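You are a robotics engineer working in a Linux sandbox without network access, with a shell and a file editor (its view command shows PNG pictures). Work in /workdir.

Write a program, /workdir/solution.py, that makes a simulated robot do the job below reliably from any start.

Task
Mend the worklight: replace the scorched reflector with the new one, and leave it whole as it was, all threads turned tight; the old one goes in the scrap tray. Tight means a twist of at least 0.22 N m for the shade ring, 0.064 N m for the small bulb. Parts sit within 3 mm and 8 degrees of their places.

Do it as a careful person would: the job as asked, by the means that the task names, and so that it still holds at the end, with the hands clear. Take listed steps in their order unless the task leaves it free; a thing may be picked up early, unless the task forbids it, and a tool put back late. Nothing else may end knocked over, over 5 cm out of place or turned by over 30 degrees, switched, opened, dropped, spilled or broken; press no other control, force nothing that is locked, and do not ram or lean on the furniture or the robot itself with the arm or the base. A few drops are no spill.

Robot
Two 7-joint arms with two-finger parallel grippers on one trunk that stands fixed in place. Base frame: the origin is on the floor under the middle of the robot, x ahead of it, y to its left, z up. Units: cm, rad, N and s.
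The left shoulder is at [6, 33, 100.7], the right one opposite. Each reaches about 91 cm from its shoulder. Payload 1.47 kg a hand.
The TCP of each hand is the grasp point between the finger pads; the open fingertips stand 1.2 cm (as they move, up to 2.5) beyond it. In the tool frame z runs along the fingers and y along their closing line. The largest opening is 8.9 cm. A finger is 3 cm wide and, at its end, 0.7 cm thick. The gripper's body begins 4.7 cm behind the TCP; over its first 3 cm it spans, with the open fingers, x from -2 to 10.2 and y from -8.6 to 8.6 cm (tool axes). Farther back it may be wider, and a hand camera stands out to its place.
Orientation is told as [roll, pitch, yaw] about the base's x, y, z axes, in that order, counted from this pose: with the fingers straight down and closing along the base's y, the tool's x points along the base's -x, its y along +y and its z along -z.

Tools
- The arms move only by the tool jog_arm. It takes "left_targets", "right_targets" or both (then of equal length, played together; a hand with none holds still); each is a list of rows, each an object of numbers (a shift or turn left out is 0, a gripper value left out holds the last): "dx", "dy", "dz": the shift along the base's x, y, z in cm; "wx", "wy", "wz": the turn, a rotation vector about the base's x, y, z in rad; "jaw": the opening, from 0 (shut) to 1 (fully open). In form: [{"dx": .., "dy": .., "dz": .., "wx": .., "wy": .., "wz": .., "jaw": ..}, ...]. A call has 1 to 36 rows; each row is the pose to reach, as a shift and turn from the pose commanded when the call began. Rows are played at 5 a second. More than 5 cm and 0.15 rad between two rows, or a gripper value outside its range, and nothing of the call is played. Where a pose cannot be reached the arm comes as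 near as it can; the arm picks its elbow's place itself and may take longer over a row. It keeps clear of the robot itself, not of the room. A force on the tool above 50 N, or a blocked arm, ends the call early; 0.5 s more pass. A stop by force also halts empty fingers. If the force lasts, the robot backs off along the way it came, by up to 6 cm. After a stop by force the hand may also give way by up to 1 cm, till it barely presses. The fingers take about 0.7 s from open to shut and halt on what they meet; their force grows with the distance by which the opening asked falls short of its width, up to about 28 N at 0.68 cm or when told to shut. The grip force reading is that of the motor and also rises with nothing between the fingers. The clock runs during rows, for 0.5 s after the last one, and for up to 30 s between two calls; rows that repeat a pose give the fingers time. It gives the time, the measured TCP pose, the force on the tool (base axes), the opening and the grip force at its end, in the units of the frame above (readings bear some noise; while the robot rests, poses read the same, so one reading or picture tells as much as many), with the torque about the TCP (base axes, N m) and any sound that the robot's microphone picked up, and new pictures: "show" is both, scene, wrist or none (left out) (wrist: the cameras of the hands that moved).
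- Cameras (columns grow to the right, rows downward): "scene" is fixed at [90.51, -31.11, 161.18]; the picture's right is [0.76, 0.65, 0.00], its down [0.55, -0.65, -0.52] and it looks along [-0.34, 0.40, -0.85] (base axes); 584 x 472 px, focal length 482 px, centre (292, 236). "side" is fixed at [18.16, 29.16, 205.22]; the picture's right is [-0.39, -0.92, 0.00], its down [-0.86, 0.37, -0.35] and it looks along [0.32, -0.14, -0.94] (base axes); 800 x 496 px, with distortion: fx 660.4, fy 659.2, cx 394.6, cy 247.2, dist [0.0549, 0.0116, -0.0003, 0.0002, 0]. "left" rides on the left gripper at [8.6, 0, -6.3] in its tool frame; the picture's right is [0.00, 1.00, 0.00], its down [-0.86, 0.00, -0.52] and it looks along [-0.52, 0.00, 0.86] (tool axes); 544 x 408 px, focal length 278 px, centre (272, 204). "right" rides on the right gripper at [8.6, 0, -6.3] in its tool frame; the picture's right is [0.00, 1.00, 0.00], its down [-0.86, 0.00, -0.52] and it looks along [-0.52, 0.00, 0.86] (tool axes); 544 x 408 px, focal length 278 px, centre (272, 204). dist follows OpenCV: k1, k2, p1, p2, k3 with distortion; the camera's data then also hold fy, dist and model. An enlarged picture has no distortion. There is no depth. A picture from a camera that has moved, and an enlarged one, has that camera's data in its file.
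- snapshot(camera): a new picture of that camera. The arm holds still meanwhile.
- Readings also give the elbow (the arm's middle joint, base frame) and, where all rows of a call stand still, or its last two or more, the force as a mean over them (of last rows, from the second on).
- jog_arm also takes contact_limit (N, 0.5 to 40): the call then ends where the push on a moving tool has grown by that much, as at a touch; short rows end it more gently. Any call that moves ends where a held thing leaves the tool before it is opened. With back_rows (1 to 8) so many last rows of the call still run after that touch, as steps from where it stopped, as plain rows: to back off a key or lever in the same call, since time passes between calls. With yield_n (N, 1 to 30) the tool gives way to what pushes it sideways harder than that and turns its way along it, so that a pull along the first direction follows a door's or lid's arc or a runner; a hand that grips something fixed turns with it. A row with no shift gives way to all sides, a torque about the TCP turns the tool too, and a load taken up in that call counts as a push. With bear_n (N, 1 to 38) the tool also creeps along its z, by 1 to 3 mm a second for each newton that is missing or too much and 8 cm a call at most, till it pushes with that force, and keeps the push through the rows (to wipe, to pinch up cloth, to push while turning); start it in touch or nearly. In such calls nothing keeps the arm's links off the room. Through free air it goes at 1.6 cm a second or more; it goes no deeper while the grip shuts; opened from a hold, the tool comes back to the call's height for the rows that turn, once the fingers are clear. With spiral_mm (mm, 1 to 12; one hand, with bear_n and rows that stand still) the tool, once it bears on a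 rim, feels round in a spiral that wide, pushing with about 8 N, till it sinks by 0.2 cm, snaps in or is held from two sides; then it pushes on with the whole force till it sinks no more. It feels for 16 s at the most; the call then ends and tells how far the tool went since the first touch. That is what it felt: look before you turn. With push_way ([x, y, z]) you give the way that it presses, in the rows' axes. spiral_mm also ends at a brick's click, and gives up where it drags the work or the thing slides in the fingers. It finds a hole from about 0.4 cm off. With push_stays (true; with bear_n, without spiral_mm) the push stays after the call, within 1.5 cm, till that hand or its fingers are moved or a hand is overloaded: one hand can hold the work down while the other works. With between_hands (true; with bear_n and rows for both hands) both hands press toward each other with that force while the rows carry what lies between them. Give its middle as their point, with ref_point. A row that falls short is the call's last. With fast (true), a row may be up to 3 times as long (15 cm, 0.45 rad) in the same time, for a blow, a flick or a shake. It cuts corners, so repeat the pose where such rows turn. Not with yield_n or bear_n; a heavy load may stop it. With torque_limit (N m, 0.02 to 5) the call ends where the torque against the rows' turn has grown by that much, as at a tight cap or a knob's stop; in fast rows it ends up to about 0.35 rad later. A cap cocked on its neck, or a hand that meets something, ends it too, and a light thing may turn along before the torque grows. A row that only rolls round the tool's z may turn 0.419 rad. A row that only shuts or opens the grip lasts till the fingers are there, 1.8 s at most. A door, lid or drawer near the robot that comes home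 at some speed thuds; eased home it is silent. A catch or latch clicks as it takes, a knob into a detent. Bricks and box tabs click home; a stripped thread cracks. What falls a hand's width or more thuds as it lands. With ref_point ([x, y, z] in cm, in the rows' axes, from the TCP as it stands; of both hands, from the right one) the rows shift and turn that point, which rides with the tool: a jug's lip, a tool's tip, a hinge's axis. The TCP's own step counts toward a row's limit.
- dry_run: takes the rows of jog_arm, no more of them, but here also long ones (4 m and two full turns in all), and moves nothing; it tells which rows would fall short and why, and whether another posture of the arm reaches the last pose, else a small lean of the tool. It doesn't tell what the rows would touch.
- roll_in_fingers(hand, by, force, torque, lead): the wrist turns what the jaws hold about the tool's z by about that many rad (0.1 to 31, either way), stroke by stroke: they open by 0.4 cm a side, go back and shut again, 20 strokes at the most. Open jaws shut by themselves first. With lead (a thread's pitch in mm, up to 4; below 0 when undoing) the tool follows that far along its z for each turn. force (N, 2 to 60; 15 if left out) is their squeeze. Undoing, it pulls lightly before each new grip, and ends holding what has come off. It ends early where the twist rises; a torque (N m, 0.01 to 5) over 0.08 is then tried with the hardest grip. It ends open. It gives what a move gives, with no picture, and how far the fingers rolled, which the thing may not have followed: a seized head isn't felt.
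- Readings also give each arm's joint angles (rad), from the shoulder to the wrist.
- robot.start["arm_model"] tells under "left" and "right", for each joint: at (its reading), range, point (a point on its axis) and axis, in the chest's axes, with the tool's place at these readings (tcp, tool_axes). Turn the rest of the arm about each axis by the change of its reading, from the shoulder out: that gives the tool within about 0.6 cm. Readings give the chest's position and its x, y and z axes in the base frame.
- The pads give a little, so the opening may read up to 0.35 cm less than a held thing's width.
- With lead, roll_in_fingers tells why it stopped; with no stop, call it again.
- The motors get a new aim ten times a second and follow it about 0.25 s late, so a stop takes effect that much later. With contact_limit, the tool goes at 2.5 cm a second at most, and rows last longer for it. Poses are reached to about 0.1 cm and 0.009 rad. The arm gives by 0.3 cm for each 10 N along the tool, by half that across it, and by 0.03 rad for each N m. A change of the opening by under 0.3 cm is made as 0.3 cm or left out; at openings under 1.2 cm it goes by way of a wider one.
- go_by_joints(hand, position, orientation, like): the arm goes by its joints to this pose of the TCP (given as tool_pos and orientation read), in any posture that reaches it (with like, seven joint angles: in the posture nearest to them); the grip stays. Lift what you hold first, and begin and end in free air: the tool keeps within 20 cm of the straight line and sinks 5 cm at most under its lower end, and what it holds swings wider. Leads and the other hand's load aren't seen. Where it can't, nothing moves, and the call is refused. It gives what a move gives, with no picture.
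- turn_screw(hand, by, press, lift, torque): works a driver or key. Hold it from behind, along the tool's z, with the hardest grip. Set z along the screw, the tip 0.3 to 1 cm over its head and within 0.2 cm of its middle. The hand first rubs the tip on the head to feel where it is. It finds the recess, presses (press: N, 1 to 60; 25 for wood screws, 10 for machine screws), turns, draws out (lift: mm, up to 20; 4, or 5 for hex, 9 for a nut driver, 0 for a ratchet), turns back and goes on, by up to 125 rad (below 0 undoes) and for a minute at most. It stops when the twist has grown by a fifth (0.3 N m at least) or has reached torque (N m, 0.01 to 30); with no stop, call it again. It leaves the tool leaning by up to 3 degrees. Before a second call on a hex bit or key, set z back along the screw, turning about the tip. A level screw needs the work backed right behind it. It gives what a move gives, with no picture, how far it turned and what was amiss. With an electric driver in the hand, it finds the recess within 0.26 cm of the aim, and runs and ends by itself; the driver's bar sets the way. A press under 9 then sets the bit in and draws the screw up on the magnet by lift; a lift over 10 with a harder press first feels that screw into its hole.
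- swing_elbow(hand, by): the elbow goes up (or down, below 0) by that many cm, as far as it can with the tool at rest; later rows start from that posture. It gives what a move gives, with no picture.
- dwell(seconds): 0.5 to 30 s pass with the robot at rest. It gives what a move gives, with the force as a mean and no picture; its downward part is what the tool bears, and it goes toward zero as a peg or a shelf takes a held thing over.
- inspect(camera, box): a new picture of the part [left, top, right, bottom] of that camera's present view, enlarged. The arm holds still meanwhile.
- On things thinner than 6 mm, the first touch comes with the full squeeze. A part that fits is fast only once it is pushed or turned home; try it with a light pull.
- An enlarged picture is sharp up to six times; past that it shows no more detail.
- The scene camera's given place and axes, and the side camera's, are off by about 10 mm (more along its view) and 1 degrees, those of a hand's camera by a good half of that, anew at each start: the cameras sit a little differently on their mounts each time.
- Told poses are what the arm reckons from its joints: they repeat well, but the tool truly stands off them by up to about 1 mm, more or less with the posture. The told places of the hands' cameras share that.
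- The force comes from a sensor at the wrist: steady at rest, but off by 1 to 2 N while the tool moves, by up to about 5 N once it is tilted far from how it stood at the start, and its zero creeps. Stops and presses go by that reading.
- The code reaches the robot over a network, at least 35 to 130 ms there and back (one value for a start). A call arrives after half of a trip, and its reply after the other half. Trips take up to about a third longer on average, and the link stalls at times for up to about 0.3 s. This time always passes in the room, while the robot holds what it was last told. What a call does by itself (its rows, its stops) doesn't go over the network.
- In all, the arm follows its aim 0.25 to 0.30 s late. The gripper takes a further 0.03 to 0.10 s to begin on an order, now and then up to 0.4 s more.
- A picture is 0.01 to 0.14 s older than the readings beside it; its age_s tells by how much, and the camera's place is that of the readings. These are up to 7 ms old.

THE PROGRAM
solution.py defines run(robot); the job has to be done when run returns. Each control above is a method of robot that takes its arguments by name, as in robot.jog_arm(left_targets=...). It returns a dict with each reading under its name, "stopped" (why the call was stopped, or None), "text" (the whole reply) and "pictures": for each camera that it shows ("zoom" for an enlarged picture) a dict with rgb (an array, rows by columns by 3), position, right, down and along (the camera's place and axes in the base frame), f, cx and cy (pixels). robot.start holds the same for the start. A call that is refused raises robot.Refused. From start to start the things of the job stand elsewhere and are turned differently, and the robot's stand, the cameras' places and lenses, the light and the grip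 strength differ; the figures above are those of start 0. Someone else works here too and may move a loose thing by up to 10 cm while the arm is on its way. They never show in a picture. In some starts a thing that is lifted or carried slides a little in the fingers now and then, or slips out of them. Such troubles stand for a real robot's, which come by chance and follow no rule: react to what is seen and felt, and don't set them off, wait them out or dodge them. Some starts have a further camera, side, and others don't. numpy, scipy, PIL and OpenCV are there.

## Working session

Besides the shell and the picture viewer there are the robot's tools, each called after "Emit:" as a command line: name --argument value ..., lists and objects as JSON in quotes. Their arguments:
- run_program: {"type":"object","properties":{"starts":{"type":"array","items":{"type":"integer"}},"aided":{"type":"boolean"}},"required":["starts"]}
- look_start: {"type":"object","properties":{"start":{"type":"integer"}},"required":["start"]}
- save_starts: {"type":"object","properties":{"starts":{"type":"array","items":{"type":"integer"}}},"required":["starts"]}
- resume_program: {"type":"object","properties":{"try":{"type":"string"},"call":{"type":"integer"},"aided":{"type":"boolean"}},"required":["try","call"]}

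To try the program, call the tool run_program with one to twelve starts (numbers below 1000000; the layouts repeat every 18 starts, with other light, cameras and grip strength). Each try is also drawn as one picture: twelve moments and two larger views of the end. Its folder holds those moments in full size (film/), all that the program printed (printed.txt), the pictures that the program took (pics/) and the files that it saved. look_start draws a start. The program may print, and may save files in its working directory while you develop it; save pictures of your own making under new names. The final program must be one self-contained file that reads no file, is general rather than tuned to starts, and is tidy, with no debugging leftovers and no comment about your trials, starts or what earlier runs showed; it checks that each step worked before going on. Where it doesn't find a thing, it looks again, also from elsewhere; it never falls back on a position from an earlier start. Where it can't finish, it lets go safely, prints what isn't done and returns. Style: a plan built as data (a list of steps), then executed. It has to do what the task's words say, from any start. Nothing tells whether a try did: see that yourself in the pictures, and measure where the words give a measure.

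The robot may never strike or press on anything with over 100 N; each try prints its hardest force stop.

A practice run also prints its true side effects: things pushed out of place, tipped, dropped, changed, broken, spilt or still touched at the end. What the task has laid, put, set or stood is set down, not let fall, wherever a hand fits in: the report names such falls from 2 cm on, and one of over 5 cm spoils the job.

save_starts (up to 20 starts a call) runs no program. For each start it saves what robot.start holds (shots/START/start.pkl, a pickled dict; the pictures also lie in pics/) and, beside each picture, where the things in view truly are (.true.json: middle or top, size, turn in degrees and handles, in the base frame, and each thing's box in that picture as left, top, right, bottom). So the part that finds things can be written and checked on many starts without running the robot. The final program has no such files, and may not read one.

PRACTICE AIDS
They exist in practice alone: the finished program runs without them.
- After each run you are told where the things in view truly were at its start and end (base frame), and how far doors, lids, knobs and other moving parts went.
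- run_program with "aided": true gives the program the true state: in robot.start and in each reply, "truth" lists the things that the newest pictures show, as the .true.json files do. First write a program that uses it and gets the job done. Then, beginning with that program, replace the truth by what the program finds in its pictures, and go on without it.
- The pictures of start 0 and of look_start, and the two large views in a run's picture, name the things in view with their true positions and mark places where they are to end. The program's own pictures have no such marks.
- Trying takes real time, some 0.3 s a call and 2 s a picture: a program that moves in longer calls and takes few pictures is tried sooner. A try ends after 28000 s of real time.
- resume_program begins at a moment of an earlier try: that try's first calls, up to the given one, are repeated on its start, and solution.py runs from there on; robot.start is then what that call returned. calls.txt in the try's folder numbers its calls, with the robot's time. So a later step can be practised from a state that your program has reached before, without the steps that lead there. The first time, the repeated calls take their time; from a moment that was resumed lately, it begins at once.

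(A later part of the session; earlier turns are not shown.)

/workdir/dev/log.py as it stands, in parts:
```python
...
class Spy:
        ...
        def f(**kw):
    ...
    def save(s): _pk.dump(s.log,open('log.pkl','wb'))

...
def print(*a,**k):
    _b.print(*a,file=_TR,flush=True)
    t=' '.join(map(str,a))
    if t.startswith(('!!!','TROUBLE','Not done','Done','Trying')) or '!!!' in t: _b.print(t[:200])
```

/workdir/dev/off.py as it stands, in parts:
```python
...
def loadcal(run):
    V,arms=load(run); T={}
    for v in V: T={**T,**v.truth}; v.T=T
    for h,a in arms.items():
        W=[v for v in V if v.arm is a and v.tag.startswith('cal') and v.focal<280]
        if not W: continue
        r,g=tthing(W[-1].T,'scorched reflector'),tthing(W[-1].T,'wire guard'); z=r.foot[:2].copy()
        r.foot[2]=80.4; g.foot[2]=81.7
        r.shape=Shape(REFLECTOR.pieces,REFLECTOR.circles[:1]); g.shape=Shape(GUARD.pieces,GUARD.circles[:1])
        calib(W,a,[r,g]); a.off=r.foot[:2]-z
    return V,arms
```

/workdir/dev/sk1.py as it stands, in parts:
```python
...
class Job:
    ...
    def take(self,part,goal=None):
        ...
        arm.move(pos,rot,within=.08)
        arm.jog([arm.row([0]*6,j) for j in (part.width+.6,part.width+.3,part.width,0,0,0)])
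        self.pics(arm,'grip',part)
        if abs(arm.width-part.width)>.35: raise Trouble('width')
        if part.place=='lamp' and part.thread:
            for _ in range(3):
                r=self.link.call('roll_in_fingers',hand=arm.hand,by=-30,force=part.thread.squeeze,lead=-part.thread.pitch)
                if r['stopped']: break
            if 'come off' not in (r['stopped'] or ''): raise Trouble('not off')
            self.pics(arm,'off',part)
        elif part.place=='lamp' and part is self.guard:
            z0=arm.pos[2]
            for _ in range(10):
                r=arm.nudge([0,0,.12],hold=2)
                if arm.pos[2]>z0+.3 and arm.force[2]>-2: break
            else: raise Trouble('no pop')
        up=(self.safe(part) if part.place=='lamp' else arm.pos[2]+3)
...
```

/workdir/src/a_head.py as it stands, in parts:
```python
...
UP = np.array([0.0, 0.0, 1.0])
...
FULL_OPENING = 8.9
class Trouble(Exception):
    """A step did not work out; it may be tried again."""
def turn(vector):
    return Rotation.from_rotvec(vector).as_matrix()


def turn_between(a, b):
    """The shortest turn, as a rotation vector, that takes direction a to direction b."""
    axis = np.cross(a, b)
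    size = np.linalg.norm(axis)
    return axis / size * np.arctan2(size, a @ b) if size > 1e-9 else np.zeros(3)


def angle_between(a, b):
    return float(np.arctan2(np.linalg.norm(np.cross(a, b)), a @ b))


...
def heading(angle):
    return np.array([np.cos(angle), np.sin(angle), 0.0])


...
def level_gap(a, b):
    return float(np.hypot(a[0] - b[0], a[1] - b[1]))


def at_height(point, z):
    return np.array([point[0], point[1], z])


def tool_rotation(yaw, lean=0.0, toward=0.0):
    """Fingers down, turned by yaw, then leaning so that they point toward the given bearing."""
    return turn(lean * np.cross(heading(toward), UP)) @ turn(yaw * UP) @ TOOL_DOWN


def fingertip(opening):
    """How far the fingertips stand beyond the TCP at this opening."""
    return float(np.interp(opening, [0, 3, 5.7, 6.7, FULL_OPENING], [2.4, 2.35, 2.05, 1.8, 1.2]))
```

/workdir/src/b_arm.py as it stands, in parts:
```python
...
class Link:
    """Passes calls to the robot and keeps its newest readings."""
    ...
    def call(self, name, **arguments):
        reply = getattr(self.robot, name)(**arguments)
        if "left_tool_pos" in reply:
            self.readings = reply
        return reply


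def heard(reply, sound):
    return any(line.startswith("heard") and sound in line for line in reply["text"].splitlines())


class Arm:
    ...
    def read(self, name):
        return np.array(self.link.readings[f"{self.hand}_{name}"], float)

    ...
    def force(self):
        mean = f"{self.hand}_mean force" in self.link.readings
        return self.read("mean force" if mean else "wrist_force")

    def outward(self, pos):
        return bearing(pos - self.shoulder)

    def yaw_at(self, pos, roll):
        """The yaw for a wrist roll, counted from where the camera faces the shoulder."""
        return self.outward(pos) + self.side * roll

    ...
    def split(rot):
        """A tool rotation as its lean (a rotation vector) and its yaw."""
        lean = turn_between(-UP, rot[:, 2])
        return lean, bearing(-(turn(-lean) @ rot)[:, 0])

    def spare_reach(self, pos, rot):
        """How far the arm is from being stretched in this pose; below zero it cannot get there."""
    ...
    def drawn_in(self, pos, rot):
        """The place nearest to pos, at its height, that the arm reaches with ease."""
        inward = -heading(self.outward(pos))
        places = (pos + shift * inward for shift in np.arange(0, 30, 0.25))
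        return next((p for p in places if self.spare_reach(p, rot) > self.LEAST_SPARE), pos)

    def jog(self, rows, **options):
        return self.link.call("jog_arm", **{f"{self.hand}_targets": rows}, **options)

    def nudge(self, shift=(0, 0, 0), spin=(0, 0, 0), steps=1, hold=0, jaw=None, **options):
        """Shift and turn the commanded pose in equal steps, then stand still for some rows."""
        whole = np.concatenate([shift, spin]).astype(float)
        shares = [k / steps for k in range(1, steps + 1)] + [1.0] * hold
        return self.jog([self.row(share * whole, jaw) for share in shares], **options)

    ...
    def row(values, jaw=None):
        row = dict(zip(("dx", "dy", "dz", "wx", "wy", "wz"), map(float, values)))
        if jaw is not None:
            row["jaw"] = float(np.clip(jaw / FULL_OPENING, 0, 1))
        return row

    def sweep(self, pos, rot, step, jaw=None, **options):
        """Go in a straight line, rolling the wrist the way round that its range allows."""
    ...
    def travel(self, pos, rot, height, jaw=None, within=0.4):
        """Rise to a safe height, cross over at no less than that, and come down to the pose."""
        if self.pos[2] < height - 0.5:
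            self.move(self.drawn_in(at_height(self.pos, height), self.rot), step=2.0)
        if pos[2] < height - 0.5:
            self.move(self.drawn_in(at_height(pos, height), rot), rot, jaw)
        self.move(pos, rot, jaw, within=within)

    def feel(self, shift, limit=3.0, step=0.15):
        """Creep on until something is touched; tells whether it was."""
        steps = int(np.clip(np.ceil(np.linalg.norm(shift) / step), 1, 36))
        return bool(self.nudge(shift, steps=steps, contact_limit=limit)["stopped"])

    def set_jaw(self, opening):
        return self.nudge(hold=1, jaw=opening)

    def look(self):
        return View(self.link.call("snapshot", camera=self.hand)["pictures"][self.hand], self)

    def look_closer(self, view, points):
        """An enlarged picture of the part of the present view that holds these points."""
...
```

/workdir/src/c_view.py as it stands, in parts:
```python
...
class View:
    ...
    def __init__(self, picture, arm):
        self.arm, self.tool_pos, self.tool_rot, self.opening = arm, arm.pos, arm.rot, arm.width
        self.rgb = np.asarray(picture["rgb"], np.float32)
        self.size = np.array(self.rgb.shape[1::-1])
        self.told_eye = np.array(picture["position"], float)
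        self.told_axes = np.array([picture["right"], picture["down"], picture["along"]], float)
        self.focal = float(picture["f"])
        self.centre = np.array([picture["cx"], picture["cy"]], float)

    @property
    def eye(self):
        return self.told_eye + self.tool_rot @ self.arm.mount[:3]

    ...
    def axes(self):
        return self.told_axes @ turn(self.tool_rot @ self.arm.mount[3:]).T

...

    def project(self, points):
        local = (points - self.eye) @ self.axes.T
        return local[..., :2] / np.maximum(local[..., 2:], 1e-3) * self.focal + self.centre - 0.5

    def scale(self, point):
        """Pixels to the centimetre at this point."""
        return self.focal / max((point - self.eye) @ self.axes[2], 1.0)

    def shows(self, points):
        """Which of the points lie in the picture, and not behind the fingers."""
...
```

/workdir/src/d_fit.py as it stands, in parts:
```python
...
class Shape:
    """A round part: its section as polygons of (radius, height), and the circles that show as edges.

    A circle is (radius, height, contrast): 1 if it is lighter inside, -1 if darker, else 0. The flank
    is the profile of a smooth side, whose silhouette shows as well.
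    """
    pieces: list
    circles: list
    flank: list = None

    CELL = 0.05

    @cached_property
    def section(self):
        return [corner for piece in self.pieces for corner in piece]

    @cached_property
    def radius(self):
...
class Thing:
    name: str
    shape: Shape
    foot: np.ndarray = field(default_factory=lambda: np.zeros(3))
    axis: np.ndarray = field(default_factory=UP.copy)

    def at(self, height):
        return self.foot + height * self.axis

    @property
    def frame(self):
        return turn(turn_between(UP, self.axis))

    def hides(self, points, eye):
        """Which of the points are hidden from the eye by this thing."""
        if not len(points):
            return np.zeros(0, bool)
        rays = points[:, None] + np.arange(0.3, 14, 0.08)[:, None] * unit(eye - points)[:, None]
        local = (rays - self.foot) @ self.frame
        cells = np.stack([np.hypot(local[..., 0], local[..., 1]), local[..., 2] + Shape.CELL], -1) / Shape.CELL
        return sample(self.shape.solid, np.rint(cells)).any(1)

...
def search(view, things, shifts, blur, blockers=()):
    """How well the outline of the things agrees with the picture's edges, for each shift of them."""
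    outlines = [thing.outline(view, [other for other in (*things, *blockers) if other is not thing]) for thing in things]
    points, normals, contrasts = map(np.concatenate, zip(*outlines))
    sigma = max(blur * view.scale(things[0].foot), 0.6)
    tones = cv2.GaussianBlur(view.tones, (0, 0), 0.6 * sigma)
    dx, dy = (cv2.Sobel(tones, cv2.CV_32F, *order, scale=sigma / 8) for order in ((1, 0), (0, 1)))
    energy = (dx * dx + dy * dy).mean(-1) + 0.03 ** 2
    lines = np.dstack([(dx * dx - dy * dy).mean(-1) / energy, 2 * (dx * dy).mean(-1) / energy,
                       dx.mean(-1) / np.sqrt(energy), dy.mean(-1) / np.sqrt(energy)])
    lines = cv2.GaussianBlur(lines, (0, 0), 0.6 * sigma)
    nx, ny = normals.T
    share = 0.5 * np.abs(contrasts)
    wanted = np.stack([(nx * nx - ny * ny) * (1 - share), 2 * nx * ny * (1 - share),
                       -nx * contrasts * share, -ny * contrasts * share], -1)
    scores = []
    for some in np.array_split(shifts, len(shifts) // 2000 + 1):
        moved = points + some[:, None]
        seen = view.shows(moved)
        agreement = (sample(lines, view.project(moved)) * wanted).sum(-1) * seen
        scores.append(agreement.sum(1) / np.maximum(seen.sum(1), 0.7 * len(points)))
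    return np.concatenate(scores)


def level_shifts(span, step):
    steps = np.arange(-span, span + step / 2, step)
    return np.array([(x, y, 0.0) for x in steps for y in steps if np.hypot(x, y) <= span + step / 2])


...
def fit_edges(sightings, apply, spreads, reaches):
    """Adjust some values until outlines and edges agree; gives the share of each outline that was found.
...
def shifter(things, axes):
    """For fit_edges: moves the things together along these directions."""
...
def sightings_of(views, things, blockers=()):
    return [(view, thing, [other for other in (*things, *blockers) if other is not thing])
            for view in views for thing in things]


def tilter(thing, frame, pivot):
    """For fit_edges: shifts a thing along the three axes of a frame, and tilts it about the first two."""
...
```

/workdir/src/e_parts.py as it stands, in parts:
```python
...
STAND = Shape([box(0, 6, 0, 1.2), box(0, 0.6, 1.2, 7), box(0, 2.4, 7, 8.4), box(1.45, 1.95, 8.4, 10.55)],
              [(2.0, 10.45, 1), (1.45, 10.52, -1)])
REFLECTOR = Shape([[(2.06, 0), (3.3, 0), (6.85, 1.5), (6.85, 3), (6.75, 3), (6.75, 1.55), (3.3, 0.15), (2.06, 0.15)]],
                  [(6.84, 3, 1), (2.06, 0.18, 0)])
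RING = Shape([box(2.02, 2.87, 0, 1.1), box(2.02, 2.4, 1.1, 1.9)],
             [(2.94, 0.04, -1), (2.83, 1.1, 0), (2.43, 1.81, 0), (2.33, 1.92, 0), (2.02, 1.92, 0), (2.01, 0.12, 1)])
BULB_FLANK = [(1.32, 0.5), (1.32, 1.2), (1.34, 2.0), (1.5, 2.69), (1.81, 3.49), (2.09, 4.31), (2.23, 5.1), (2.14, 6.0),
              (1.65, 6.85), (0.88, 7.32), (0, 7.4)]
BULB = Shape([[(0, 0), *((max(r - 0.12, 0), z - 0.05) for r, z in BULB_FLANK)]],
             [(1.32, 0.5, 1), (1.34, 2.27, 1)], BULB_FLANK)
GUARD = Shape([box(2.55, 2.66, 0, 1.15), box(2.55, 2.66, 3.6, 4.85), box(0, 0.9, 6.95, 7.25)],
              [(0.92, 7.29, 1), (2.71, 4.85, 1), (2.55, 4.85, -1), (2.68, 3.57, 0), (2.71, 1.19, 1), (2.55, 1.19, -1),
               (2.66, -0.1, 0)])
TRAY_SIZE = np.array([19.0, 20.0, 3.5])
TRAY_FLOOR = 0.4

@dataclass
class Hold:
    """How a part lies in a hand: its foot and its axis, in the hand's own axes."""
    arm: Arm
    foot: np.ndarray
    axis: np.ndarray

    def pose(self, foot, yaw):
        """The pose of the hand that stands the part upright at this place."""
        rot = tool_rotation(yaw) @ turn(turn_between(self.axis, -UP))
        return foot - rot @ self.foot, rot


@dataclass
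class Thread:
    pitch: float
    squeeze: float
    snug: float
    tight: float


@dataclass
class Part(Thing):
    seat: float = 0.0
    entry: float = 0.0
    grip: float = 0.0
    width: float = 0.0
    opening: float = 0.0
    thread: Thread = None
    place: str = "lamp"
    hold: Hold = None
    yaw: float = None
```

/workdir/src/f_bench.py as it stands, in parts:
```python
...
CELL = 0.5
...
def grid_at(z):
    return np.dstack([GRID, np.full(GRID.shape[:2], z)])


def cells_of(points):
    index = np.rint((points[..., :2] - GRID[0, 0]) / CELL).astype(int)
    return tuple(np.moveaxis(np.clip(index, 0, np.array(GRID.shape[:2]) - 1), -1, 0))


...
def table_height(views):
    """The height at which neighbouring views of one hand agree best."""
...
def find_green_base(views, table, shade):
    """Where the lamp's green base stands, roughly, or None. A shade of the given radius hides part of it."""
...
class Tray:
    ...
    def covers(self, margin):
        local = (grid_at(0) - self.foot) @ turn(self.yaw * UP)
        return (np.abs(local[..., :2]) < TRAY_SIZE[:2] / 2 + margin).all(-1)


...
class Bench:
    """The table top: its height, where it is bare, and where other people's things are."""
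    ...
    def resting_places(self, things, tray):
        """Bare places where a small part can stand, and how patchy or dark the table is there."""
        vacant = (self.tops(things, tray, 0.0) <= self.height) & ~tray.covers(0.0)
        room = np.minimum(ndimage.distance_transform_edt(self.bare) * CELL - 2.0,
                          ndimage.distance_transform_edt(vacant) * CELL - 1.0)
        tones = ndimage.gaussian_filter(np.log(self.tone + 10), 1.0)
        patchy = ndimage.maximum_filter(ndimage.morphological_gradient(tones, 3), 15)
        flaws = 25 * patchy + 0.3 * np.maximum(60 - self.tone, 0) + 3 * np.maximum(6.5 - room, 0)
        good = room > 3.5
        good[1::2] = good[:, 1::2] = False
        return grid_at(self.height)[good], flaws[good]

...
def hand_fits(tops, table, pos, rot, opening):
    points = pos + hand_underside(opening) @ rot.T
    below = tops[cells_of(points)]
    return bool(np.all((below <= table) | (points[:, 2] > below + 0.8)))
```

```bash
cd /workdir && python - <<'E'
s=open('src/a_head.py').read().replace("[2.4, 2.35, 2.05, 1.8, 1.2]","[2.36, 2.35, 2.05, 1.8, 1.2]")
open('src/a_head.py','w').write(s)

s=open('src/b_arm.py').read()
s=s.replace('''        reply = getattr(self.robot, name)(**arguments)
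''','''        try:
            reply = getattr(self.robot, name)(**arguments)
        except self.robot.Refused as refusal:
            raise Trouble(f"{name} was refused: {refusal}") from refusal
''')
s=s.replace('''    def set_jaw(self, opening):
        return self.nudge(hold=1, jaw=opening)
''','''    def set_jaw(self, *openings):
        self.jog([self.row(np.zeros(6), opening) for opening in openings])

    def roll(self, **arguments):
        """Turn a thing stroke by stroke; gives the angle rolled and why it ended."""
        reply = self.link.call("roll_in_fingers", hand=self.hand, **arguments)
        return float(reply.get("fingers rolled", 0.0)), reply["stopped"] or ""
''')
s=s.replace('''    def outward(self, pos):''','''    @property
    def twist(self):
        return float(self.read("wrist_torque")[2])

    def outward(self, pos):''')
open('src/b_arm.py','w').write(s)

s=open('src/d_fit.py').read()
s=s.replace('''    is the profile of a smooth side, whose silhouette shows as well.
''','''    is the profile of a smooth side, whose silhouette shows as well. A picture shows the part where its
    edges agree with the outline by at least the likeness.
''').replace("    circles: list\n","    circles: list\n    likeness: float\n")
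s=s.replace("@dataclass\nclass Thing:","@dataclass(eq=False)\nclass Thing:")
s=s.replace('''    def hides(self, points, eye):''','''    def hull(self, lowest=0.0):
        """Points round the thing, from the given height up."""
        spokes = np.array([heading(angle) for angle in np.arange(0, 2 * np.pi, 0.4)]) @ self.frame.T
        return np.concatenate([self.at(z) + r * spokes for r, z in self.shape.section if z >= lowest])

    def hides(self, points, eye):''')
a=s.index("    sigma = max(blur"); b=s.index("    nx, ny = normals.T")
s=s[:a]+"    lines = view.lines(max(round(4 * blur * view.scale(things[0].at(things[0].shape.height / 2))), 3) / 4)\n"+s[b:]
s=s.rstrip()+'''


def locate(views, things, span, blockers=()):
    """Shift things that stand together to where the pictures show them; tells whether they were found."""
    shifts = level_shifts(span, 0.2)
    scores = search(views[0], things, shifts, 0.13, blockers)
    if scores.max() < min(thing.shape.likeness for thing in things):
        return False
    shifter(things, np.eye(3))(shifts[scores.argmax()])
    refine(views, things, blockers)
    return True


def refine(views, things, blockers=()):
    fit_edges(sightings_of(views, things, blockers), shifter(things, np.eye(3)[:2]), [0.3, 0.3], [0.3, 0.2, 0.12])


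'''
open('src/d_fit.py','w').write(s)

s=open('src/c_view.py').read()
s=s.replace('''        self.centre = np.array([picture["cx"], picture["cy"]], float)
''','''        self.centre = np.array([picture["cx"], picture["cy"]], float)
        self.line_maps = {}
''').replace('''    def project(self, points):''','''    def lines(self, sigma):
        """For each pixel: the direction of its edge (as a doubled angle), and the way that it gets lighter."""
        if sigma not in self.line_maps:
            tones = cv2.GaussianBlur(self.tones, (0, 0), 0.6 * sigma)
            dx, dy = (cv2.Sobel(tones, cv2.CV_32F, *order, scale=sigma / 8) for order in ((1, 0), (0, 1)))
            energy = (dx * dx + dy * dy).mean(-1) + 0.03 ** 2
            lines = np.dstack([(dx * dx - dy * dy).mean(-1) / energy, 2 * (dx * dy).mean(-1) / energy,
                               dx.mean(-1) / np.sqrt(energy), dy.mean(-1) / np.sqrt(energy)])
            self.line_maps[sigma] = cv2.GaussianBlur(lines, (0, 0), 0.6 * sigma)
        return self.line_maps[sigma]

    def project(self, points):''')
open('src/c_view.py','w').write(s)

s=open('src/e_parts.py').read()
s=s.replace("[(2.0, 10.45, 1), (1.45, 10.52, -1)])","[(2.0, 10.45, 1), (1.45, 10.52, -1)], likeness=0.42)")
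s=s.replace("(2.06, 0.18, 0)])","(2.06, 0.18, 0)], likeness=0.45)").replace("(2.01, 0.12, 1)])","(2.01, 0.12, 1)],\n             likeness=0.47)")
s=s.replace("(1.34, 2.27, 1)], BULB_FLANK)","(1.34, 2.27, 1)], likeness=0.42, flank=BULB_FLANK)").replace("(2.66, -0.1, 0)])","(2.66, -0.1, 0)], likeness=0.3)")
s=s[:s.index("@dataclass\nclass Hold")]+'''@dataclass
class Hold:
    """How a part lies in a hand: its foot and its axis, in the hand's own axes."""
    arm: Arm
    foot: np.ndarray
    axis: np.ndarray

    def pose(self, foot, yaw, axis=UP):
        """The pose of the hand that has the part at this place, turned by yaw about its own axis."""
        rot = turn(turn_between(UP, axis)) @ tool_rotation(yaw) @ turn(turn_between(self.axis, -UP))
        return foot - rot @ self.foot, rot


@dataclass
class Thread:
    """Pitch in mm; the squeeze for running it; the twists that are snug and tight; the push for tightening."""
    pitch: float
    squeeze: float
    snug: float
    tight: float
    push: float


@dataclass(eq=False)
class Part(Thing):
    """Seat and entry are heights of its foot above the table: when home, and when just put on.

    It is held across its width, with the TCP at the grip height above its foot and aside from its axis.
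    """
    seat: float = 0.0
    entry: float = 0.0
    grip: float = 0.0
    aside: float = 0.0
    width: float = 0.0
    opening: float = 0.0
    thread: Thread = None
    place: str = "lamp"
    hold: Hold = None
    yaw: float = None

    def hold_for(self, arm, lean=0.0, side=1):
        """The hold that a hand gets which leans about its closing line."""
        tip, rot = fingertip(self.width), turn([0, lean, 0])
        dip = tip * np.cos(lean) + 1.5 * abs(np.sin(lean)) - tip
        return Hold(arm, rot.T @ [0, side * self.aside, self.grip + dip], rot.T @ -UP)

    def follow_hand(self):
        arm = self.hold.arm
        self.foot, self.axis = arm.pos + arm.rot @ self.hold.foot, arm.rot @ self.hold.axis

    def note_hold(self, arm):
        self.hold = Hold(arm, (self.foot - arm.pos) @ arm.rot, self.axis @ arm.rot)


'''
open('src/e_parts.py','w').write(s)

s=open('src/f_bench.py').read()
s=s.replace("3 * np.maximum(6.5 - room, 0)","3 * np.maximum(6.5 - room, 0)\n        flaws += 1.5 * np.maximum(11 - ndimage.distance_transform_edt(self.bare) * CELL, 0)")
open('src/f_bench.py','w').write(s)
E
cat > src/g_scene.py <<'E'
# ---------------------------------------------------------------- what is where

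class Scene:
    """The things of the job, as far as pictures and touches have shown them."""

    def __init__(self):
        lip = dict(seat=8.4, entry=8.4, grip=3.9, aside=6.65, width=0.5, opening=2.2)
        self.stand = Thing("worklight", STAND)
        self.old = Part("scorched reflector", REFLECTOR, **lip)
        self.new = Part("new reflector", REFLECTOR, **lip, place="unknown")
        self.ring = Part("shade ring", RING, seat=8.6, entry=9.45, grip=2.3, width=5.7, opening=7.0,
                         thread=Thread(pitch=2.5, squeeze=20, snug=0.13, tight=0.36, push=10))
        self.bulb = Part("small bulb", BULB, seat=8.6, entry=9.6, grip=5.4, width=4.4, opening=6.2,
                         thread=Thread(pitch=3.6, squeeze=15, snug=0.05, tight=0.15, push=5))
        self.guard = Part("wire guard", GUARD, seat=9.75, entry=9.9, grip=4.6, width=5.35, opening=7.0)
        self.parts = [self.old, self.new, self.ring, self.bulb, self.guard]
        self.tray = self.bench = None

    @property
    def table(self):
        return float(self.stand.foot[2])

    def lamp(self):
        return [self.stand, *(part for part in self.parts if part.place == "lamp")]

    def things(self, but=()):
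        """All that stands in a known place."""
        placed = [part for part in self.parts if part.place not in ("hand", "unknown")]
        return [thing for thing in (self.stand, *placed) if thing not in but]

    def group(self, thing):
        """The thing, with all that is fixed to it."""
        return self.lamp() if thing in self.lamp() else [thing]

    def blockers(self, things):
        """What may hide these things from a camera."""
        others = [part for part in self.parts if part.place == "hand"] + self.things()
        return [other for other in others if other not in things and level_gap(other.foot, things[0].foot) < 18]

    def set_lamp(self, foot):
        self.stand.foot = foot
        for part in self.lamp()[1:]:
            part.foot, part.axis = foot + part.seat * UP, UP

    def locate(self, views, thing, span):
        group = self.group(thing)
        return locate(views, group, span, self.blockers(group))

    def fit_mount(self, arm, views, height_doubt):
        """Work out from views of the lamp where it stands, and how the camera truly sits on the hand."""
        things, home, seen = [self.old, self.guard], self.stand.foot, []
        shifts = np.concatenate([level_shifts(3.0, 0.25) + rise * UP for rise in np.arange(-3.6, 3.7, 0.6)])
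        for view in views:
            self.set_lamp(home)
            scores = search(view, things, shifts, 0.18)
            shifter(things, np.eye(3))(shifts[scores.argmax()])
            fit_edges(sightings_of([view], things), shifter(things, np.eye(3)), [0.5] * 3, [0.4, 0.25, 0.15])
            seen.append(self.old.foot - self.old.seat * UP - home)
        doubts = np.array([2.0, 2.0, height_doubt, 0.8, 0.8, 0.8])
        effects = np.vstack([np.hstack([np.eye(3), -view.tool_rot]) for view in views])
        first = np.linalg.solve(effects.T @ effects + np.diag((0.2 / doubts) ** 2), effects.T @ np.concatenate(seen))
        mount = arm.mount.copy()

        def apply(values):
            self.set_lamp(home + first[:3] + values[:3])
            arm.mount = mount + np.concatenate([first[3:] + values[3:6], values[6:]])

        apply(np.zeros(9))
        spreads = [*np.minimum(doubts, 0.5), 0.012, 0.012, 0.012]
        if np.mean(fit_edges(sightings_of(views, things, [self.bulb]), apply, spreads, [0.3, 0.2, 0.12, 0.1])) < 0.4:
            arm.mount = mount
            self.set_lamp(home)
            raise Trouble(f"the {arm.hand} camera does not make out the lamp")

    def fit_height(self, view, part):
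        """How far up its thread a part on the lamp stands."""
        others = [thing for thing in self.lamp() if thing is not part]
        locate([view], others, 0.6, [part])
        part.foot = self.stand.foot + part.seat * UP
        shifts = np.arange(-0.1, 2.3, 0.1)[:, None] * UP
        part.foot = part.foot + shifts[search(view, [part], shifts, 0.1, others).argmax()]
        fit_edges(sightings_of([view], [part], others), shifter([part], np.eye(3)), [0.02, 0.02, 0.2], [0.2, 0.12])
        return part.foot[2] - self.table - part.seat

    def find_in_hand(self, view, part):
        """Find a held part that may have slid or tipped in the fingers; tells whether it is there."""
        rot, pivot, best = view.tool_rot, view.tool_pos + view.tool_rot[:, 2], (-1.0, None)
        slides = np.array([(x, y, z) for x in np.arange(-1.6, 1.7, 0.2) for y in (-0.15, 0, 0.15)
                           for z in np.arange(-0.9, 3.1, 0.3)])
        move = tilter(part, rot, pivot)
        for tip in np.arange(-0.4, 0.41, 0.08):
            move(np.array([0, 0, 0, 0, tip]))
            scores = search(view, [part], slides @ rot.T, 0.13) - 0.03 * np.linalg.norm(slides, axis=1) - 0.2 * abs(tip)
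            if scores.max() > best[0]:
                best = (scores.max(), np.array([*slides[scores.argmax()], 0, tip]))
        move(best[1])
        return best[0] > 0.7 * part.shape.likeness

    def hunt(self, views, part, ruled_out):
        """Look for a part all over the table; tells whether it was found."""
        tile = np.array([(x, y, 0) for x in np.arange(-3, 3.1, 0.25) for y in np.arange(-3, 3.1, 0.25)])
        taken = [thing.foot for thing in self.things()] + ruled_out
        best = (0.8 * part.shape.likeness, None)
        for view in views:
            middles = grid_at(self.table)[::12, ::12].reshape(-1, 3)
            for middle in middles[view.shows(middles) & (np.linalg.norm(middles - view.eye, axis=1) < 60)]:
                scores = search(view, [Thing(part.name, part.shape, middle)], tile, 0.16)
                foot = middle + tile[scores.argmax()]
                if scores.max() > best[0] and all(level_gap(foot, other) > 2 for other in taken):
                    best = (scores.max(), foot)
        if best[1] is not None:
            part.foot, part.axis, part.place = best[1], UP, "table"
        return best[1] is not None


E
cat > src/h_job.py <<'E'
# ---------------------------------------------------------------- the work

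class Job:
    SURVEY = [(51, 13), (51, 39)], [(44, 6), (44, 32)], [(58, 16), (58, 44)]
    CAMERA_LEAN = 0.54

    def __init__(self, robot):
        link = Link(robot)
        self.arms = [Arm(link, hand) for hand in ("left", "right")]
        self.scene = Scene()
        self.overviews, self.rounds = [], 0

    # -- getting about

    def safe_height(self, part=None):
        """A height for the TCP at which the fingers, and what they hold, pass over the things of the job."""
        top = max(thing.hull()[:, 2].max() for thing in self.scene.things())
        return top + 1.3 + max(fingertip(0), np.max(part.hold.foot[2]) if part else 0)

    def rest(self, arm):
        spot = np.array([36.0, 40.0 * arm.side, 106.0])
        if np.linalg.norm(arm.pos - spot) > 3:
            arm.travel(spot, tool_rotation(arm.side * np.pi), 102.0)

    def make_room_for(self, arm):
        self.rest(next(other for other in self.arms if other is not arm))

    def yaw_for(self, hold, part, foot, rise, tops, preferred=None):
        """A turn of the hand at which it reaches this place and keeps clear of all else, or None."""
        arm = hold.arm
        yaws = [arm.yaw_at(foot, np.pi + sign * 0.2 * k) for k in range(13) for sign in (1, -1)]
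        for yaw in yaws if preferred is None else [preferred, *yaws]:
            pos, rot = hold.pose(foot, yaw)
            reached = min(arm.spare_reach(pos, rot), arm.spare_reach(pos + rise * UP, rot)) > 0.4
            if reached and hand_fits(tops, self.scene.table, pos, rot, part.opening):
                return yaw
        return None

    def tops(self, but):
        return self.scene.bench.tops(self.scene.things(but), self.scene.tray, 1.0)

    # -- finding the way round the bench

    def survey(self):
        """Look over the table from high up and find the lamp."""
        scene, spots = self.scene, self.SURVEY[self.rounds % len(self.SURVEY)]
        self.rounds += 1
        for arm in self.arms:
            arm.travel(np.array([40.0, 30.0 * arm.side, 106.0]), tool_rotation(arm.side * np.pi), 102.0, FULL_OPENING)
        self.overviews = []
        for arm in self.arms:
            for x, y in spots:
                arm.travel(np.array([x, y * arm.side, 114.0]), tool_rotation(np.pi, self.CAMERA_LEAN), 102.0)
                self.overviews.append(arm.look())
        foot = find_green_base(self.overviews, table_height(self.overviews), REFLECTOR.radius)
        if foot is None:
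            raise Trouble("the lamp is not to be seen")
        scene.set_lamp(foot)
        self.arms.sort(key=lambda arm: level_gap(arm.shoulder, foot))

    def circle_lamp(self, arm):
        """Three close views of the lamp, with the wrist rolled differently."""
        top, views = self.scene.guard.at(GUARD.height), []
        self.make_room_for(arm)
        for roll in (1.0, 3.1, 5.2):
            for lean in np.arange(0, 0.9, 0.1):
                rot = tool_rotation(arm.yaw_at(top, roll), lean, arm.outward(top))
                if arm.spare_reach(top - 5.0 * rot[:, 2], rot) > 0.4:
                    break
            arm.travel(top - 5.0 * rot[:, 2], rot, top[2] + 4.0)
            views.append(arm.look())
        return views

    def calibrate(self):
        """Find how the cameras sit on the hands, and by a touch on the guard how high the table is."""
        scene, (near, far) = self.scene, self.arms
        far_views = self.circle_lamp(far)
        scene.fit_mount(far, far_views, 2.0)
        near_views = self.circle_lamp(near)
        scene.fit_mount(near, near_views, 1.0)
        top = self.touch_top(near, margin=2.2)
        scene.set_lamp(at_height(scene.stand.foot, top - GUARD.height - scene.guard.seat))
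        scene.fit_mount(far, far_views, 0.01)
        scene.fit_mount(near, near_views, 0.01)
        near.move(near.pos + 2.5 * UP)

    def touch_top(self, arm, margin):
        """Put the shut fingers lightly on the guard's cap; gives its height."""
        top = self.scene.guard.at(GUARD.height)
        pos = top + (fingertip(0) + margin) * UP
        arm.move(pos, tool_rotation(arm.yaw_at(top, np.pi)), jaw=0, within=0.15)
        if not arm.feel(-2 * margin * UP, limit=2, step=0.12):
            arm.move(pos)
            raise Trouble("the guard's cap was not felt")
        return arm.pos[2] - fingertip(0)

    def map_bench(self):
        scene = self.scene
        scene.hunt(self.overviews, scene.new, [])
        scene.tray = find_tray(self.overviews, scene.table, scene.things())
        if scene.tray is None or scene.new.place == "unknown":
            foot = scene.stand.foot
            self.survey()
            scene.set_lamp(foot)
            raise Trouble("the tray or the new reflector is not to be seen")
        scene.bench = Bench(self.overviews, scene.table, scene.things(), scene.tray)

    def look_down_on(self, place, arm=None, roll=np.pi):
        """A view from well above a place."""
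        arm = arm or min(self.arms, key=lambda arm: level_gap(arm.shoulder, place))
        self.make_room_for(arm)
        yaw = arm.yaw_at(place, roll)
        rot = tool_rotation(yaw, self.CAMERA_LEAN, yaw + np.pi)
        pos = at_height(place, self.scene.table + 24) + 1.0 * heading(yaw)
        arm.travel(arm.drawn_in(pos, rot), rot, pos[2], jaw=FULL_OPENING)
        return arm.look()

    def find(self, part):
        """Look for a part that is not where it should be, first near there and then all about."""
        last = part.foot
        for shift in ((0, 0), (0, 14), (0, -14), (-8, 30), (-8, -30)):
            if self.scene.hunt([self.look_down_on(last + [*shift, 0])], part, []):
                return
        raise Trouble(f"the {part.name} is not to be seen")

    def find_lamp(self):
        scene = self.scene
        view = self.look_down_on(scene.stand.foot)
        if not scene.locate([view], scene.stand, 12.0):
            raise Trouble("the lamp is not to be seen")

    def find_tray(self):
        scene = self.scene
        for shift in (0, 12, -12):
            tray = find_tray([self.look_down_on(scene.tray.foot + [0, shift, 0])], scene.table, scene.lamp())
            if tray:
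                scene.tray = tray
                return
        raise Trouble("the tray is not to be seen")

    # -- taking

    def choose_grip(self, part, goal):
        tops = self.tops(self.scene.group(part))
        goals = {"lamp": (self.scene.stand.foot + part.entry * UP, self.tops([part, *self.scene.lamp()])),
                 "tray": (self.scene.tray.foot + TRAY_FLOOR * UP, self.tops([part]))}
        leans = (0, 0.15, 0.3, 0.45) if part.aside else (0,) if part.place == "lamp" else (0, 0.2, -0.2, 0.4, -0.4)
        for lean in leans:
            for arm in self.arms:
                for side in (1, -1):
                    hold = part.hold_for(arm, lean, side)
                    yaw = self.yaw_for(hold, part, part.foot, 4.5, tops, part.yaw if part.place == "table" else None)
                    if yaw is None:
                        continue
                    if goal not in goals or self.yaw_for(hold, part, goals[goal][0], 4.0, goals[goal][1]) is not None:
                        return hold, yaw
        raise Trouble(f"no hand gets at the {part.name}")

    def sight(self, arm, part):
        """Make sure that the part is still in its place, and set that place right."""
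        before = part.foot
        if not self.scene.locate([arm.look()], part, 3.0):
            if part.place == "lamp":
                arm.move(arm.drawn_in(at_height(arm.pos, max(arm.pos[2], self.safe_height())), arm.rot))
                self.find_lamp()
            else:
                part.place = "unknown"
            raise Trouble(f"the {part.name} is no longer where it was")
        return level_gap(before, part.foot)

    def take(self, part, goal):
        hold, yaw = self.choose_grip(part, goal)
        arm = hold.arm
        self.make_room_for(arm)
        pos, rot = hold.pose(part.foot, yaw)
        hover = part.hull()[:, 2].max() + 4.3 + 1.0 * bool(part.aside)
        arm.travel(arm.drawn_in(at_height(pos, hover), rot), rot, self.safe_height(), part.opening, within=0.15)
        if self.sight(arm, part) > 1.0:
            raise Trouble(f"the {part.name} has moved")
        pos, rot = hold.pose(part.foot, yaw)
        arm.move(at_height(pos, arm.pos[2]), rot, within=0.1)
        if arm.sweep(pos, rot, 1.0, contact_limit=4)["stopped"]:
            raise Trouble(f"the fingers met something on the way to the {part.name}")
        if self.sight(arm, part) > 0.5:
            raise Trouble(f"the {part.name} has moved")
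        arm.move(*hold.pose(part.foot, yaw), within=0.08)
        self.close_on(arm, part)
        if part.place == "lamp":
            self.release_from_lamp(arm, part)
            height = self.safe_height(part)
        else:
            self.scene.locate([arm.look()], part, 0.6)
            part.note_hold(arm)
            part.place, height = "hand", arm.pos[2] + 3.0
        arm.move(arm.drawn_in(at_height(arm.pos, max(height, arm.pos[2] + 2.0)), arm.rot), step=0.8)
        self.check_hold(part)

    def close_on(self, arm, part):
        arm.set_jaw(part.width + 0.6, part.width + 0.3, part.width, 0, 0, 0)
        if not self.grips(arm, part):
            raise Trouble(f"the fingers did not get hold of the {part.name}")

    @staticmethod
    def grips(arm, part):
        return -min(0.5, 0.6 * part.width) < arm.width - part.width < 0.4

    def centre_on(self, arm, part):
        """Set the open fingers squarely round a part on the lamp, with the wrist in the middle of its range."""
        arm.set_jaw(part.opening, part.opening)
        foot = at_height(self.scene.stand.foot, part.foot[2])
        arm.move(*part.hold_for(arm).pose(foot, arm.yaw_at(foot, np.pi)), within=0.08)

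    def release_from_lamp(self, arm, part):
        if part.thread:
            self.unscrew(arm, part)
            part.foot = arm.pos - (part.grip + 0.15) * UP
        part.note_hold(arm)
        if part is self.scene.guard:
            self.unclip(arm)
        part.place = "hand"

    def unscrew(self, arm, part):
        for _ in range(5):
            _, why = arm.roll(by=-30, force=part.thread.squeeze, lead=-0.85 * part.thread.pitch)
            if "come off" in why:
                return
            self.scene.fit_height(arm.look(), part)
            self.centre_on(arm, part)
        raise Trouble(f"the {part.name} does not come off its thread")

    @staticmethod
    def unclip(arm):
        """Draw the guard up gently, rocking it if it sticks, so that the lamp stays on the table."""
        start = arm.pos[2]
        for k in range(14):
            rock = 0.02 * (-1) ** k * (arm.force[2] < -5) * arm.rot[:, 1]
            arm.nudge(0.12 * UP * (arm.force[2] > -8), rock, hold=2)
            if arm.pos[2] > start + 0.3 and arm.force[2] > -2:
                return
        raise Trouble("the guard does not come off")

    def check_hold(self, part):
        """Look how the part lies in the fingers now."""
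        arm = part.hold.arm
        part.follow_hand()
        view = arm.look()
        if not (self.grips(arm, part) and self.scene.find_in_hand(view, part)):
            part.follow_hand()
            raise Trouble(f"the {part.name} is not in the hand as it should be")
        views = [view, arm.look_closer(view, part.hull())]
        fit_edges(sightings_of(views, [part]), tilter(part, arm.rot, arm.pos + arm.rot[:, 2]),
                  [0.3, 0.15, 0.3, 0.03, 0.06], [0.3, 0.2, 0.12, 0.1])
        part.note_hold(arm)

    # -- putting

    def lower(self, part, foot, yaw, rise):
        """Bring the held part over a place and down until it touches; gives how far above the place that is."""
        arm = part.hold.arm
        pos, rot = part.hold.pose(foot, yaw)
        arm.travel(pos + rise * UP, rot, self.safe_height(part), within=0.15)
        self.check_hold(part)
        pos, rot = part.hold.pose(foot, yaw)
        arm.move(at_height(pos, max(arm.pos[2], pos[2] + rise - 0.5)), rot, within=0.08)
        first = foot[2] + 0.6 if foot[2] < self.scene.table + 1 else self.scene.table + STAND.height + 0.4
        if not arm.sweep(pos + (first - foot[2]) * UP, rot, 0.4, contact_limit=3)["stopped"]:
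            arm.move(pos + (first - foot[2]) * UP, rot, within=0.06)
            if not arm.feel((foot[2] - first - 1.0) * UP, limit=2, step=0.1):
                raise Trouble(f"the {part.name} touched nothing")
        if not self.grips(arm, part):
            raise Trouble(f"the {part.name} slipped out")
        part.follow_hand()
        return part.foot[2] - foot[2]

    def let_go(self, part, place):
        arm = part.hold.arm
        arm.set_jaw(part.width + 0.2, part.width + 0.6, part.opening, part.opening)
        part.place, part.hold, part.axis = place, None, UP
        self.withdraw(arm, part)
        self.sight(arm, part)

    @staticmethod
    def withdraw(arm, part):
        height = part.hull()[:, 2].max() + 4.3 + 1.0 * bool(part.aside)
        arm.move(arm.drawn_in(at_height(arm.pos, height), arm.rot), step=1.5)

    def put_on_table(self, part):
        scene, arm = self.scene, part.hold.arm
        places, flaws = scene.bench.resting_places(scene.things(), scene.tray)
        tops = scene.bench.tops(scene.things(), scene.tray, 1.2)
        for k in np.argsort(flaws + 0.5 * np.linalg.norm(places - scene.stand.foot, axis=1)):
            if level_gap(places[k], arm.shoulder) < 71.5:
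                part.yaw = self.yaw_for(part.hold, part, places[k], 9.0, tops)
                if part.yaw is not None:
                    break
        else:
            raise Trouble(f"there is no room on the table for the {part.name}")
        if abs(self.lower(part, places[k], part.yaw, 3.0)) > 0.6:
            raise Trouble(f"the {part.name} did not come down on the bare table")
        part.foot = at_height(part.foot, scene.table)
        self.let_go(part, "table")

    def put_in_tray(self, part):
        scene = self.scene
        foot = scene.tray.foot + TRAY_FLOOR * UP
        yaw = self.yaw_for(part.hold, part, foot, 4.5, scene.bench.tops(scene.things(), scene.tray, 0.0))
        if yaw is None:
            raise Trouble("the hand does not get into the tray")
        if abs(self.lower(part, foot, yaw, 4.5)) > 0.8:
            raise Trouble(f"the {part.name} did not come down on the tray's floor")
        part.foot = at_height(part.foot, foot[2])
        self.let_go(part, "tray")
        self.find_tray()
        if not scene.tray.covers(-5.0)[cells_of(part.foot)]:
            part.place = "table"
            raise Trouble(f"the {part.name} is not in the tray")

    def put_on_lamp(self, part):
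        scene, arm = self.scene, part.hold.arm
        rise = self.safe_height(part) - part.hold.foot[2] - scene.table - part.entry
        yaw = self.yaw_for(part.hold, part, scene.stand.foot + part.entry * UP, 4.0, self.tops(scene.lamp()))
        if yaw is None:
            raise Trouble("the hand does not get to the lamp")
        pos, rot = part.hold.pose(scene.stand.foot + part.entry * UP, yaw)
        aside = rot @ ([-3, 12 * np.sign(part.hold.foot[1]), 0] if part.aside else [-5, 0, 0])
        arm.travel(arm.drawn_in(pos + rise * UP + at_height(aside, 0), rot), rot, self.safe_height(part))
        self.aim_at_socket(arm, part)
        self.insert(arm, part, yaw, rise)
        part.foot, part.axis = at_height(scene.stand.foot, part.foot[2]), UP
        if part.thread:
            part.place = "lamp"
            self.screw_down(arm, part)
            self.tighten(arm, part)
        self.let_go(part, "lamp")
        if part is scene.guard:
            self.snap_home(arm)

    def aim_at_socket(self, arm, part):
        scene, view = self.scene, arm.look()
        part.follow_hand()
        if not scene.locate([view], scene.stand, 3.0) and not scene.locate([view], scene.stand, 12.0):
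            raise Trouble("the lamp is not to be seen")
        core = [thing for thing in scene.lamp() if thing.shape in (STAND, RING)]
        close = arm.look_closer(view, np.concatenate([thing.hull(7.0 * (thing is scene.stand)) for thing in core]))
        refine([close], core, scene.blockers(core))
        scene.set_lamp(scene.stand.foot)

    def insert(self, arm, part, yaw, rise):
        """Get the part over or into the socket: straight down, else by a light push, else by feeling round."""
        foot = self.scene.stand.foot + part.entry * UP
        short = self.lower(part, foot, yaw, rise)
        for search_options in ({}, dict(spiral_mm=4)):
            if 0.3 < short < 2.6:
                arm.nudge(hold=8, bear_n=5, **search_options)
                part.follow_hand()
                short = part.foot[2] - foot[2]
        if abs(short) > 0.35:
            raise Trouble(f"the {part.name} did not go onto the lamp")

    def screw_down(self, arm, part):
        thread = part.thread
        for _ in range(4):
            self.centre_on(arm, part)
            _, why = arm.roll(by=30, force=thread.squeeze, lead=thread.pitch, torque=thread.snug)
            short = self.scene.fit_height(arm.look(), part)
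            if "twist" in why:
                break
        if short > 0.3:
            raise Trouble(f"the {part.name} did not run down its thread")
        self.scene.set_lamp(self.scene.stand.foot)

    def tighten(self, arm, part):
        """Turn on in small steps until the wrist feels the twist, bearing down so that the lamp stays put."""
        thread = part.thread
        for _ in range(3):
            self.centre_on(arm, part)
            slack = arm.twist
            self.close_on(arm, part)
            arm.nudge(hold=4, bear_n=thread.push)
            for _ in range(24):
                arm.nudge(spin=-0.05 * UP, steps=2, hold=2, bear_n=thread.push)
                if arm.twist - slack > thread.tight:
                    arm.nudge(hold=5, bear_n=1)
                    return
        raise Trouble(f"the {part.name} does not get tight")

    def snap_home(self, arm):
        scene = self.scene
        for push in (24, 30, 36):
            self.touch_top(arm, margin=1.2)
            snapped = heard(arm.nudge(hold=12, bear_n=push), "snap")
            arm.nudge(hold=6, bear_n=1.5)
            proud = arm.pos[2] - fingertip(0) - scene.table - scene.guard.seat - GUARD.height
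            arm.move(arm.pos + 2.5 * UP)
            if proud < (0.2 if snapped else 0.05):
                scene.set_lamp(scene.stand.foot)
                return
        raise Trouble("the guard does not snap home")

    # -- whole steps

    def bring(self, name, goal):
        """Get a part from wherever it is now to its goal."""
        part = getattr(self.scene, name)
        if part.place == "unknown":
            self.find(part)
        if goal == "tray" and part.place != "hand":
            self.find_tray()
        if part.place != "hand":
            self.take(part, goal)
        {"table": self.put_on_table, "tray": self.put_in_tray, "lamp": self.put_on_lamp}[goal](part)

    def recover(self):
        """After trouble: see what the hands still hold, and get them clear."""
        for arm in self.arms:
            held = [part for part in self.scene.parts if part.place == "hand" and part.hold.arm is arm]
            if held and not self.grips(arm, held[0]):
                held[0].follow_hand()
                held.pop().place = "unknown"
            if not held and arm.width < FULL_OPENING - 1:
                arm.set_jaw(*[min(arm.width + 1.5, FULL_OPENING)] * 3)
            height = self.safe_height(*held)
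            if arm.pos[2] < height - 0.5:
                arm.move(arm.drawn_in(at_height(arm.pos, height), arm.rot), step=1.0)

    def clear_hands(self):
        for part in self.scene.parts:
            if part.place == "hand":
                self.put_on_table(part)
        for arm in self.arms:
            self.rest(arm)


E
cat > src/i_plan.py <<'E'
# ---------------------------------------------------------------- the plan

PLAN = [
    ("find the lamp", Job.survey, ()),
    ("calibrate the cameras", Job.calibrate, ()),
    ("find the tray, the new reflector and room on the table", Job.map_bench, ()),
    ("take off the guard", Job.bring, ("guard", "table")),
    ("unscrew the bulb", Job.bring, ("bulb", "table")),
    ("unscrew the shade ring", Job.bring, ("ring", "table")),
    ("put the scorched reflector in the scrap tray", Job.bring, ("old", "tray")),
    ("put on the new reflector", Job.bring, ("new", "lamp")),
    ("screw the shade ring tight", Job.bring, ("ring", "lamp")),
    ("screw the bulb tight", Job.bring, ("bulb", "lamp")),
    ("snap on the guard", Job.bring, ("guard", "lamp")),
    ("take the hands clear", Job.clear_hands, ()),
]
ATTEMPTS = 4


def carry_out(job, action, arguments):
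    """Do one step, starting afresh after any trouble; tells whether it got done."""
    for attempt in range(ATTEMPTS):
        try:
            if attempt:
                job.recover()
            action(job, *arguments)
            return True
        except Trouble as trouble:
            print(f"Trouble: {trouble}.")
    return False


def run(robot):
    job = Job(robot)
    for number, (_, action, arguments) in enumerate(PLAN):
        if not carry_out(job, action, arguments):
            carry_out(job, Job.recover, ())
            carry_out(job, Job.clear_hands, ())
            print("Not done: " + "; ".join(words for words, _, _ in PLAN[number:]) + ".")
            return
    print("Done: the worklight is whole again, and the scorched reflector is in the tray.")
E
cat > dev/spy2.py <<'E'

# ---- development: trace methods and compare with the truth
HH={'worklight':10.6,'scorched reflector':3,'new reflector':3,'shade ring':1.9,'small bulb':7.35,'wire guard':7.25}
_S={}
def _cmp(t):
    spy=_S['spy']; d=spy.T.get(t.name)
    if not d or t.name not in HH: return ''
    e=t.at(HH[t.name]/2)-np.array(d['centre']); ti=np.degrees(angle_between(t.axis,UP))
    return f"{t.name[:9]}@{t.foot} {getattr(t,'place','')} err{e} tilt {ti:.0f}/{d['tilt']}"+(' ???' if np.linalg.norm(e)>.4 else '')
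def _wrap(cls,name):
    raw=cls.__dict__[name]; static=isinstance(raw,staticmethod); f=raw.__func__ if static else raw
    def g(*a,**k):
        spy=_S['spy']; ts=[x for x in a if isinstance(x,Thing)]; old=spy.tag; spy.tag=name+':'+(ts[0].name if ts else '')
        t0=_tm.process_time()
        try: r=f(*a,**k)
        finally: spy.tag=old
        if name in('fit_mount','aim_at_socket','find_lamp','survey'): ts=[_S['job'].scene.stand]
        x=''
        if name=='check_hold': x=f'hold {ts[0].hold.foot} {ts[0].hold.axis[:2]*100}'
        if name=='fit_mount': x=f'{a[1].hand} {a[1].mount[:3]} {a[1].mount[3:]*100}'
        if name in('find_tray','map_bench'): d=spy.T.get('scrap tray'); tr=_S['job'].scene.tray; x=f"{tr.foot} {np.degrees(tr.yaw):.0f} true {d and (d['centre'],d['yaw'])}"
        if name=='choose_grip': x=f'{r[0].arm.hand} {r[0].foot} {r[0].axis}'
        print(name.upper(),_cmp(ts[0]) if ts else '',round(float(r),2) if isinstance(r,(float,bool,np.floating,np.bool_)) else '',x,f'cpu{_tm.process_time()-t0:.0f}' if _tm.process_time()-t0>3 else '')
        return r
    setattr(cls,name,staticmethod(g) if static else g)
for _n in _JOBM: _wrap(Job,_n)
for _n in _SCENEM: _wrap(Scene,_n)
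PLAN=[(w,getattr(Job,a.__name__),b) for w,a,b in PLAN]
_init=Job.__init__
def _i(self,robot): _init(self,robot); _S['job']=self
Job.__init__=_i
_rec=Job.recover
def _r(self):
    spy=_S['spy']; spy.tag='recover'
    if spy.start.get('truth'):
        spy.snapshot(camera='scene')
        print('TRUTH',' | '.join(f"{n[:9]} {spy.T[n]['centre']} t{spy.T[n]['tilt']} y{spy.T[n]['yaw']}" for n in HH if n in spy.T))
    _rec(self)
Job.recover=_r
_run=run
def run(robot):
    spy=_S['spy']=Spy(robot)
    try: _run(spy)
    finally: spy.save()
E
cat > dev/build.sh <<'E'
#!/bin/bash
cd /workdir
{ cat src/*.py dev/log.py
echo "_JOBM='survey map_bench find find_lamp find_tray choose_grip sight check_hold lower aim_at_socket insert tighten unscrew screw_down snap_home let_go'.split(); _SCENEM='fit_mount fit_height hunt'.split()"
cat dev/spy2.py; } > solution.py
python -c "import solution" && rm -f trace.txt
E
chmod +x dev/build.sh
sed -i "s/t.startswith(('!!!','TROUBLE',/t.startswith(('!!!','TROUBLE','Trouble',/" dev/log.py
sed -i "s/    setattr(cls,name,staticmethod(g) if static else g)/    g.__name__=name; setattr(cls,name,staticmethod(g) if static else g)/" dev/spy2.py
sed -i 's/Shape(REFLECTOR.pieces,REFLECTOR.circles\[:1\])/REFLECTOR/; s/Shape(GUARD.pieces,GUARD.circles\[:1\])/GUARD/; s/g.foot\[2\]=81.7/g.foot[2]=81.75/' dev/off.py
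dev/build.sh
```

```text
(no output)
```

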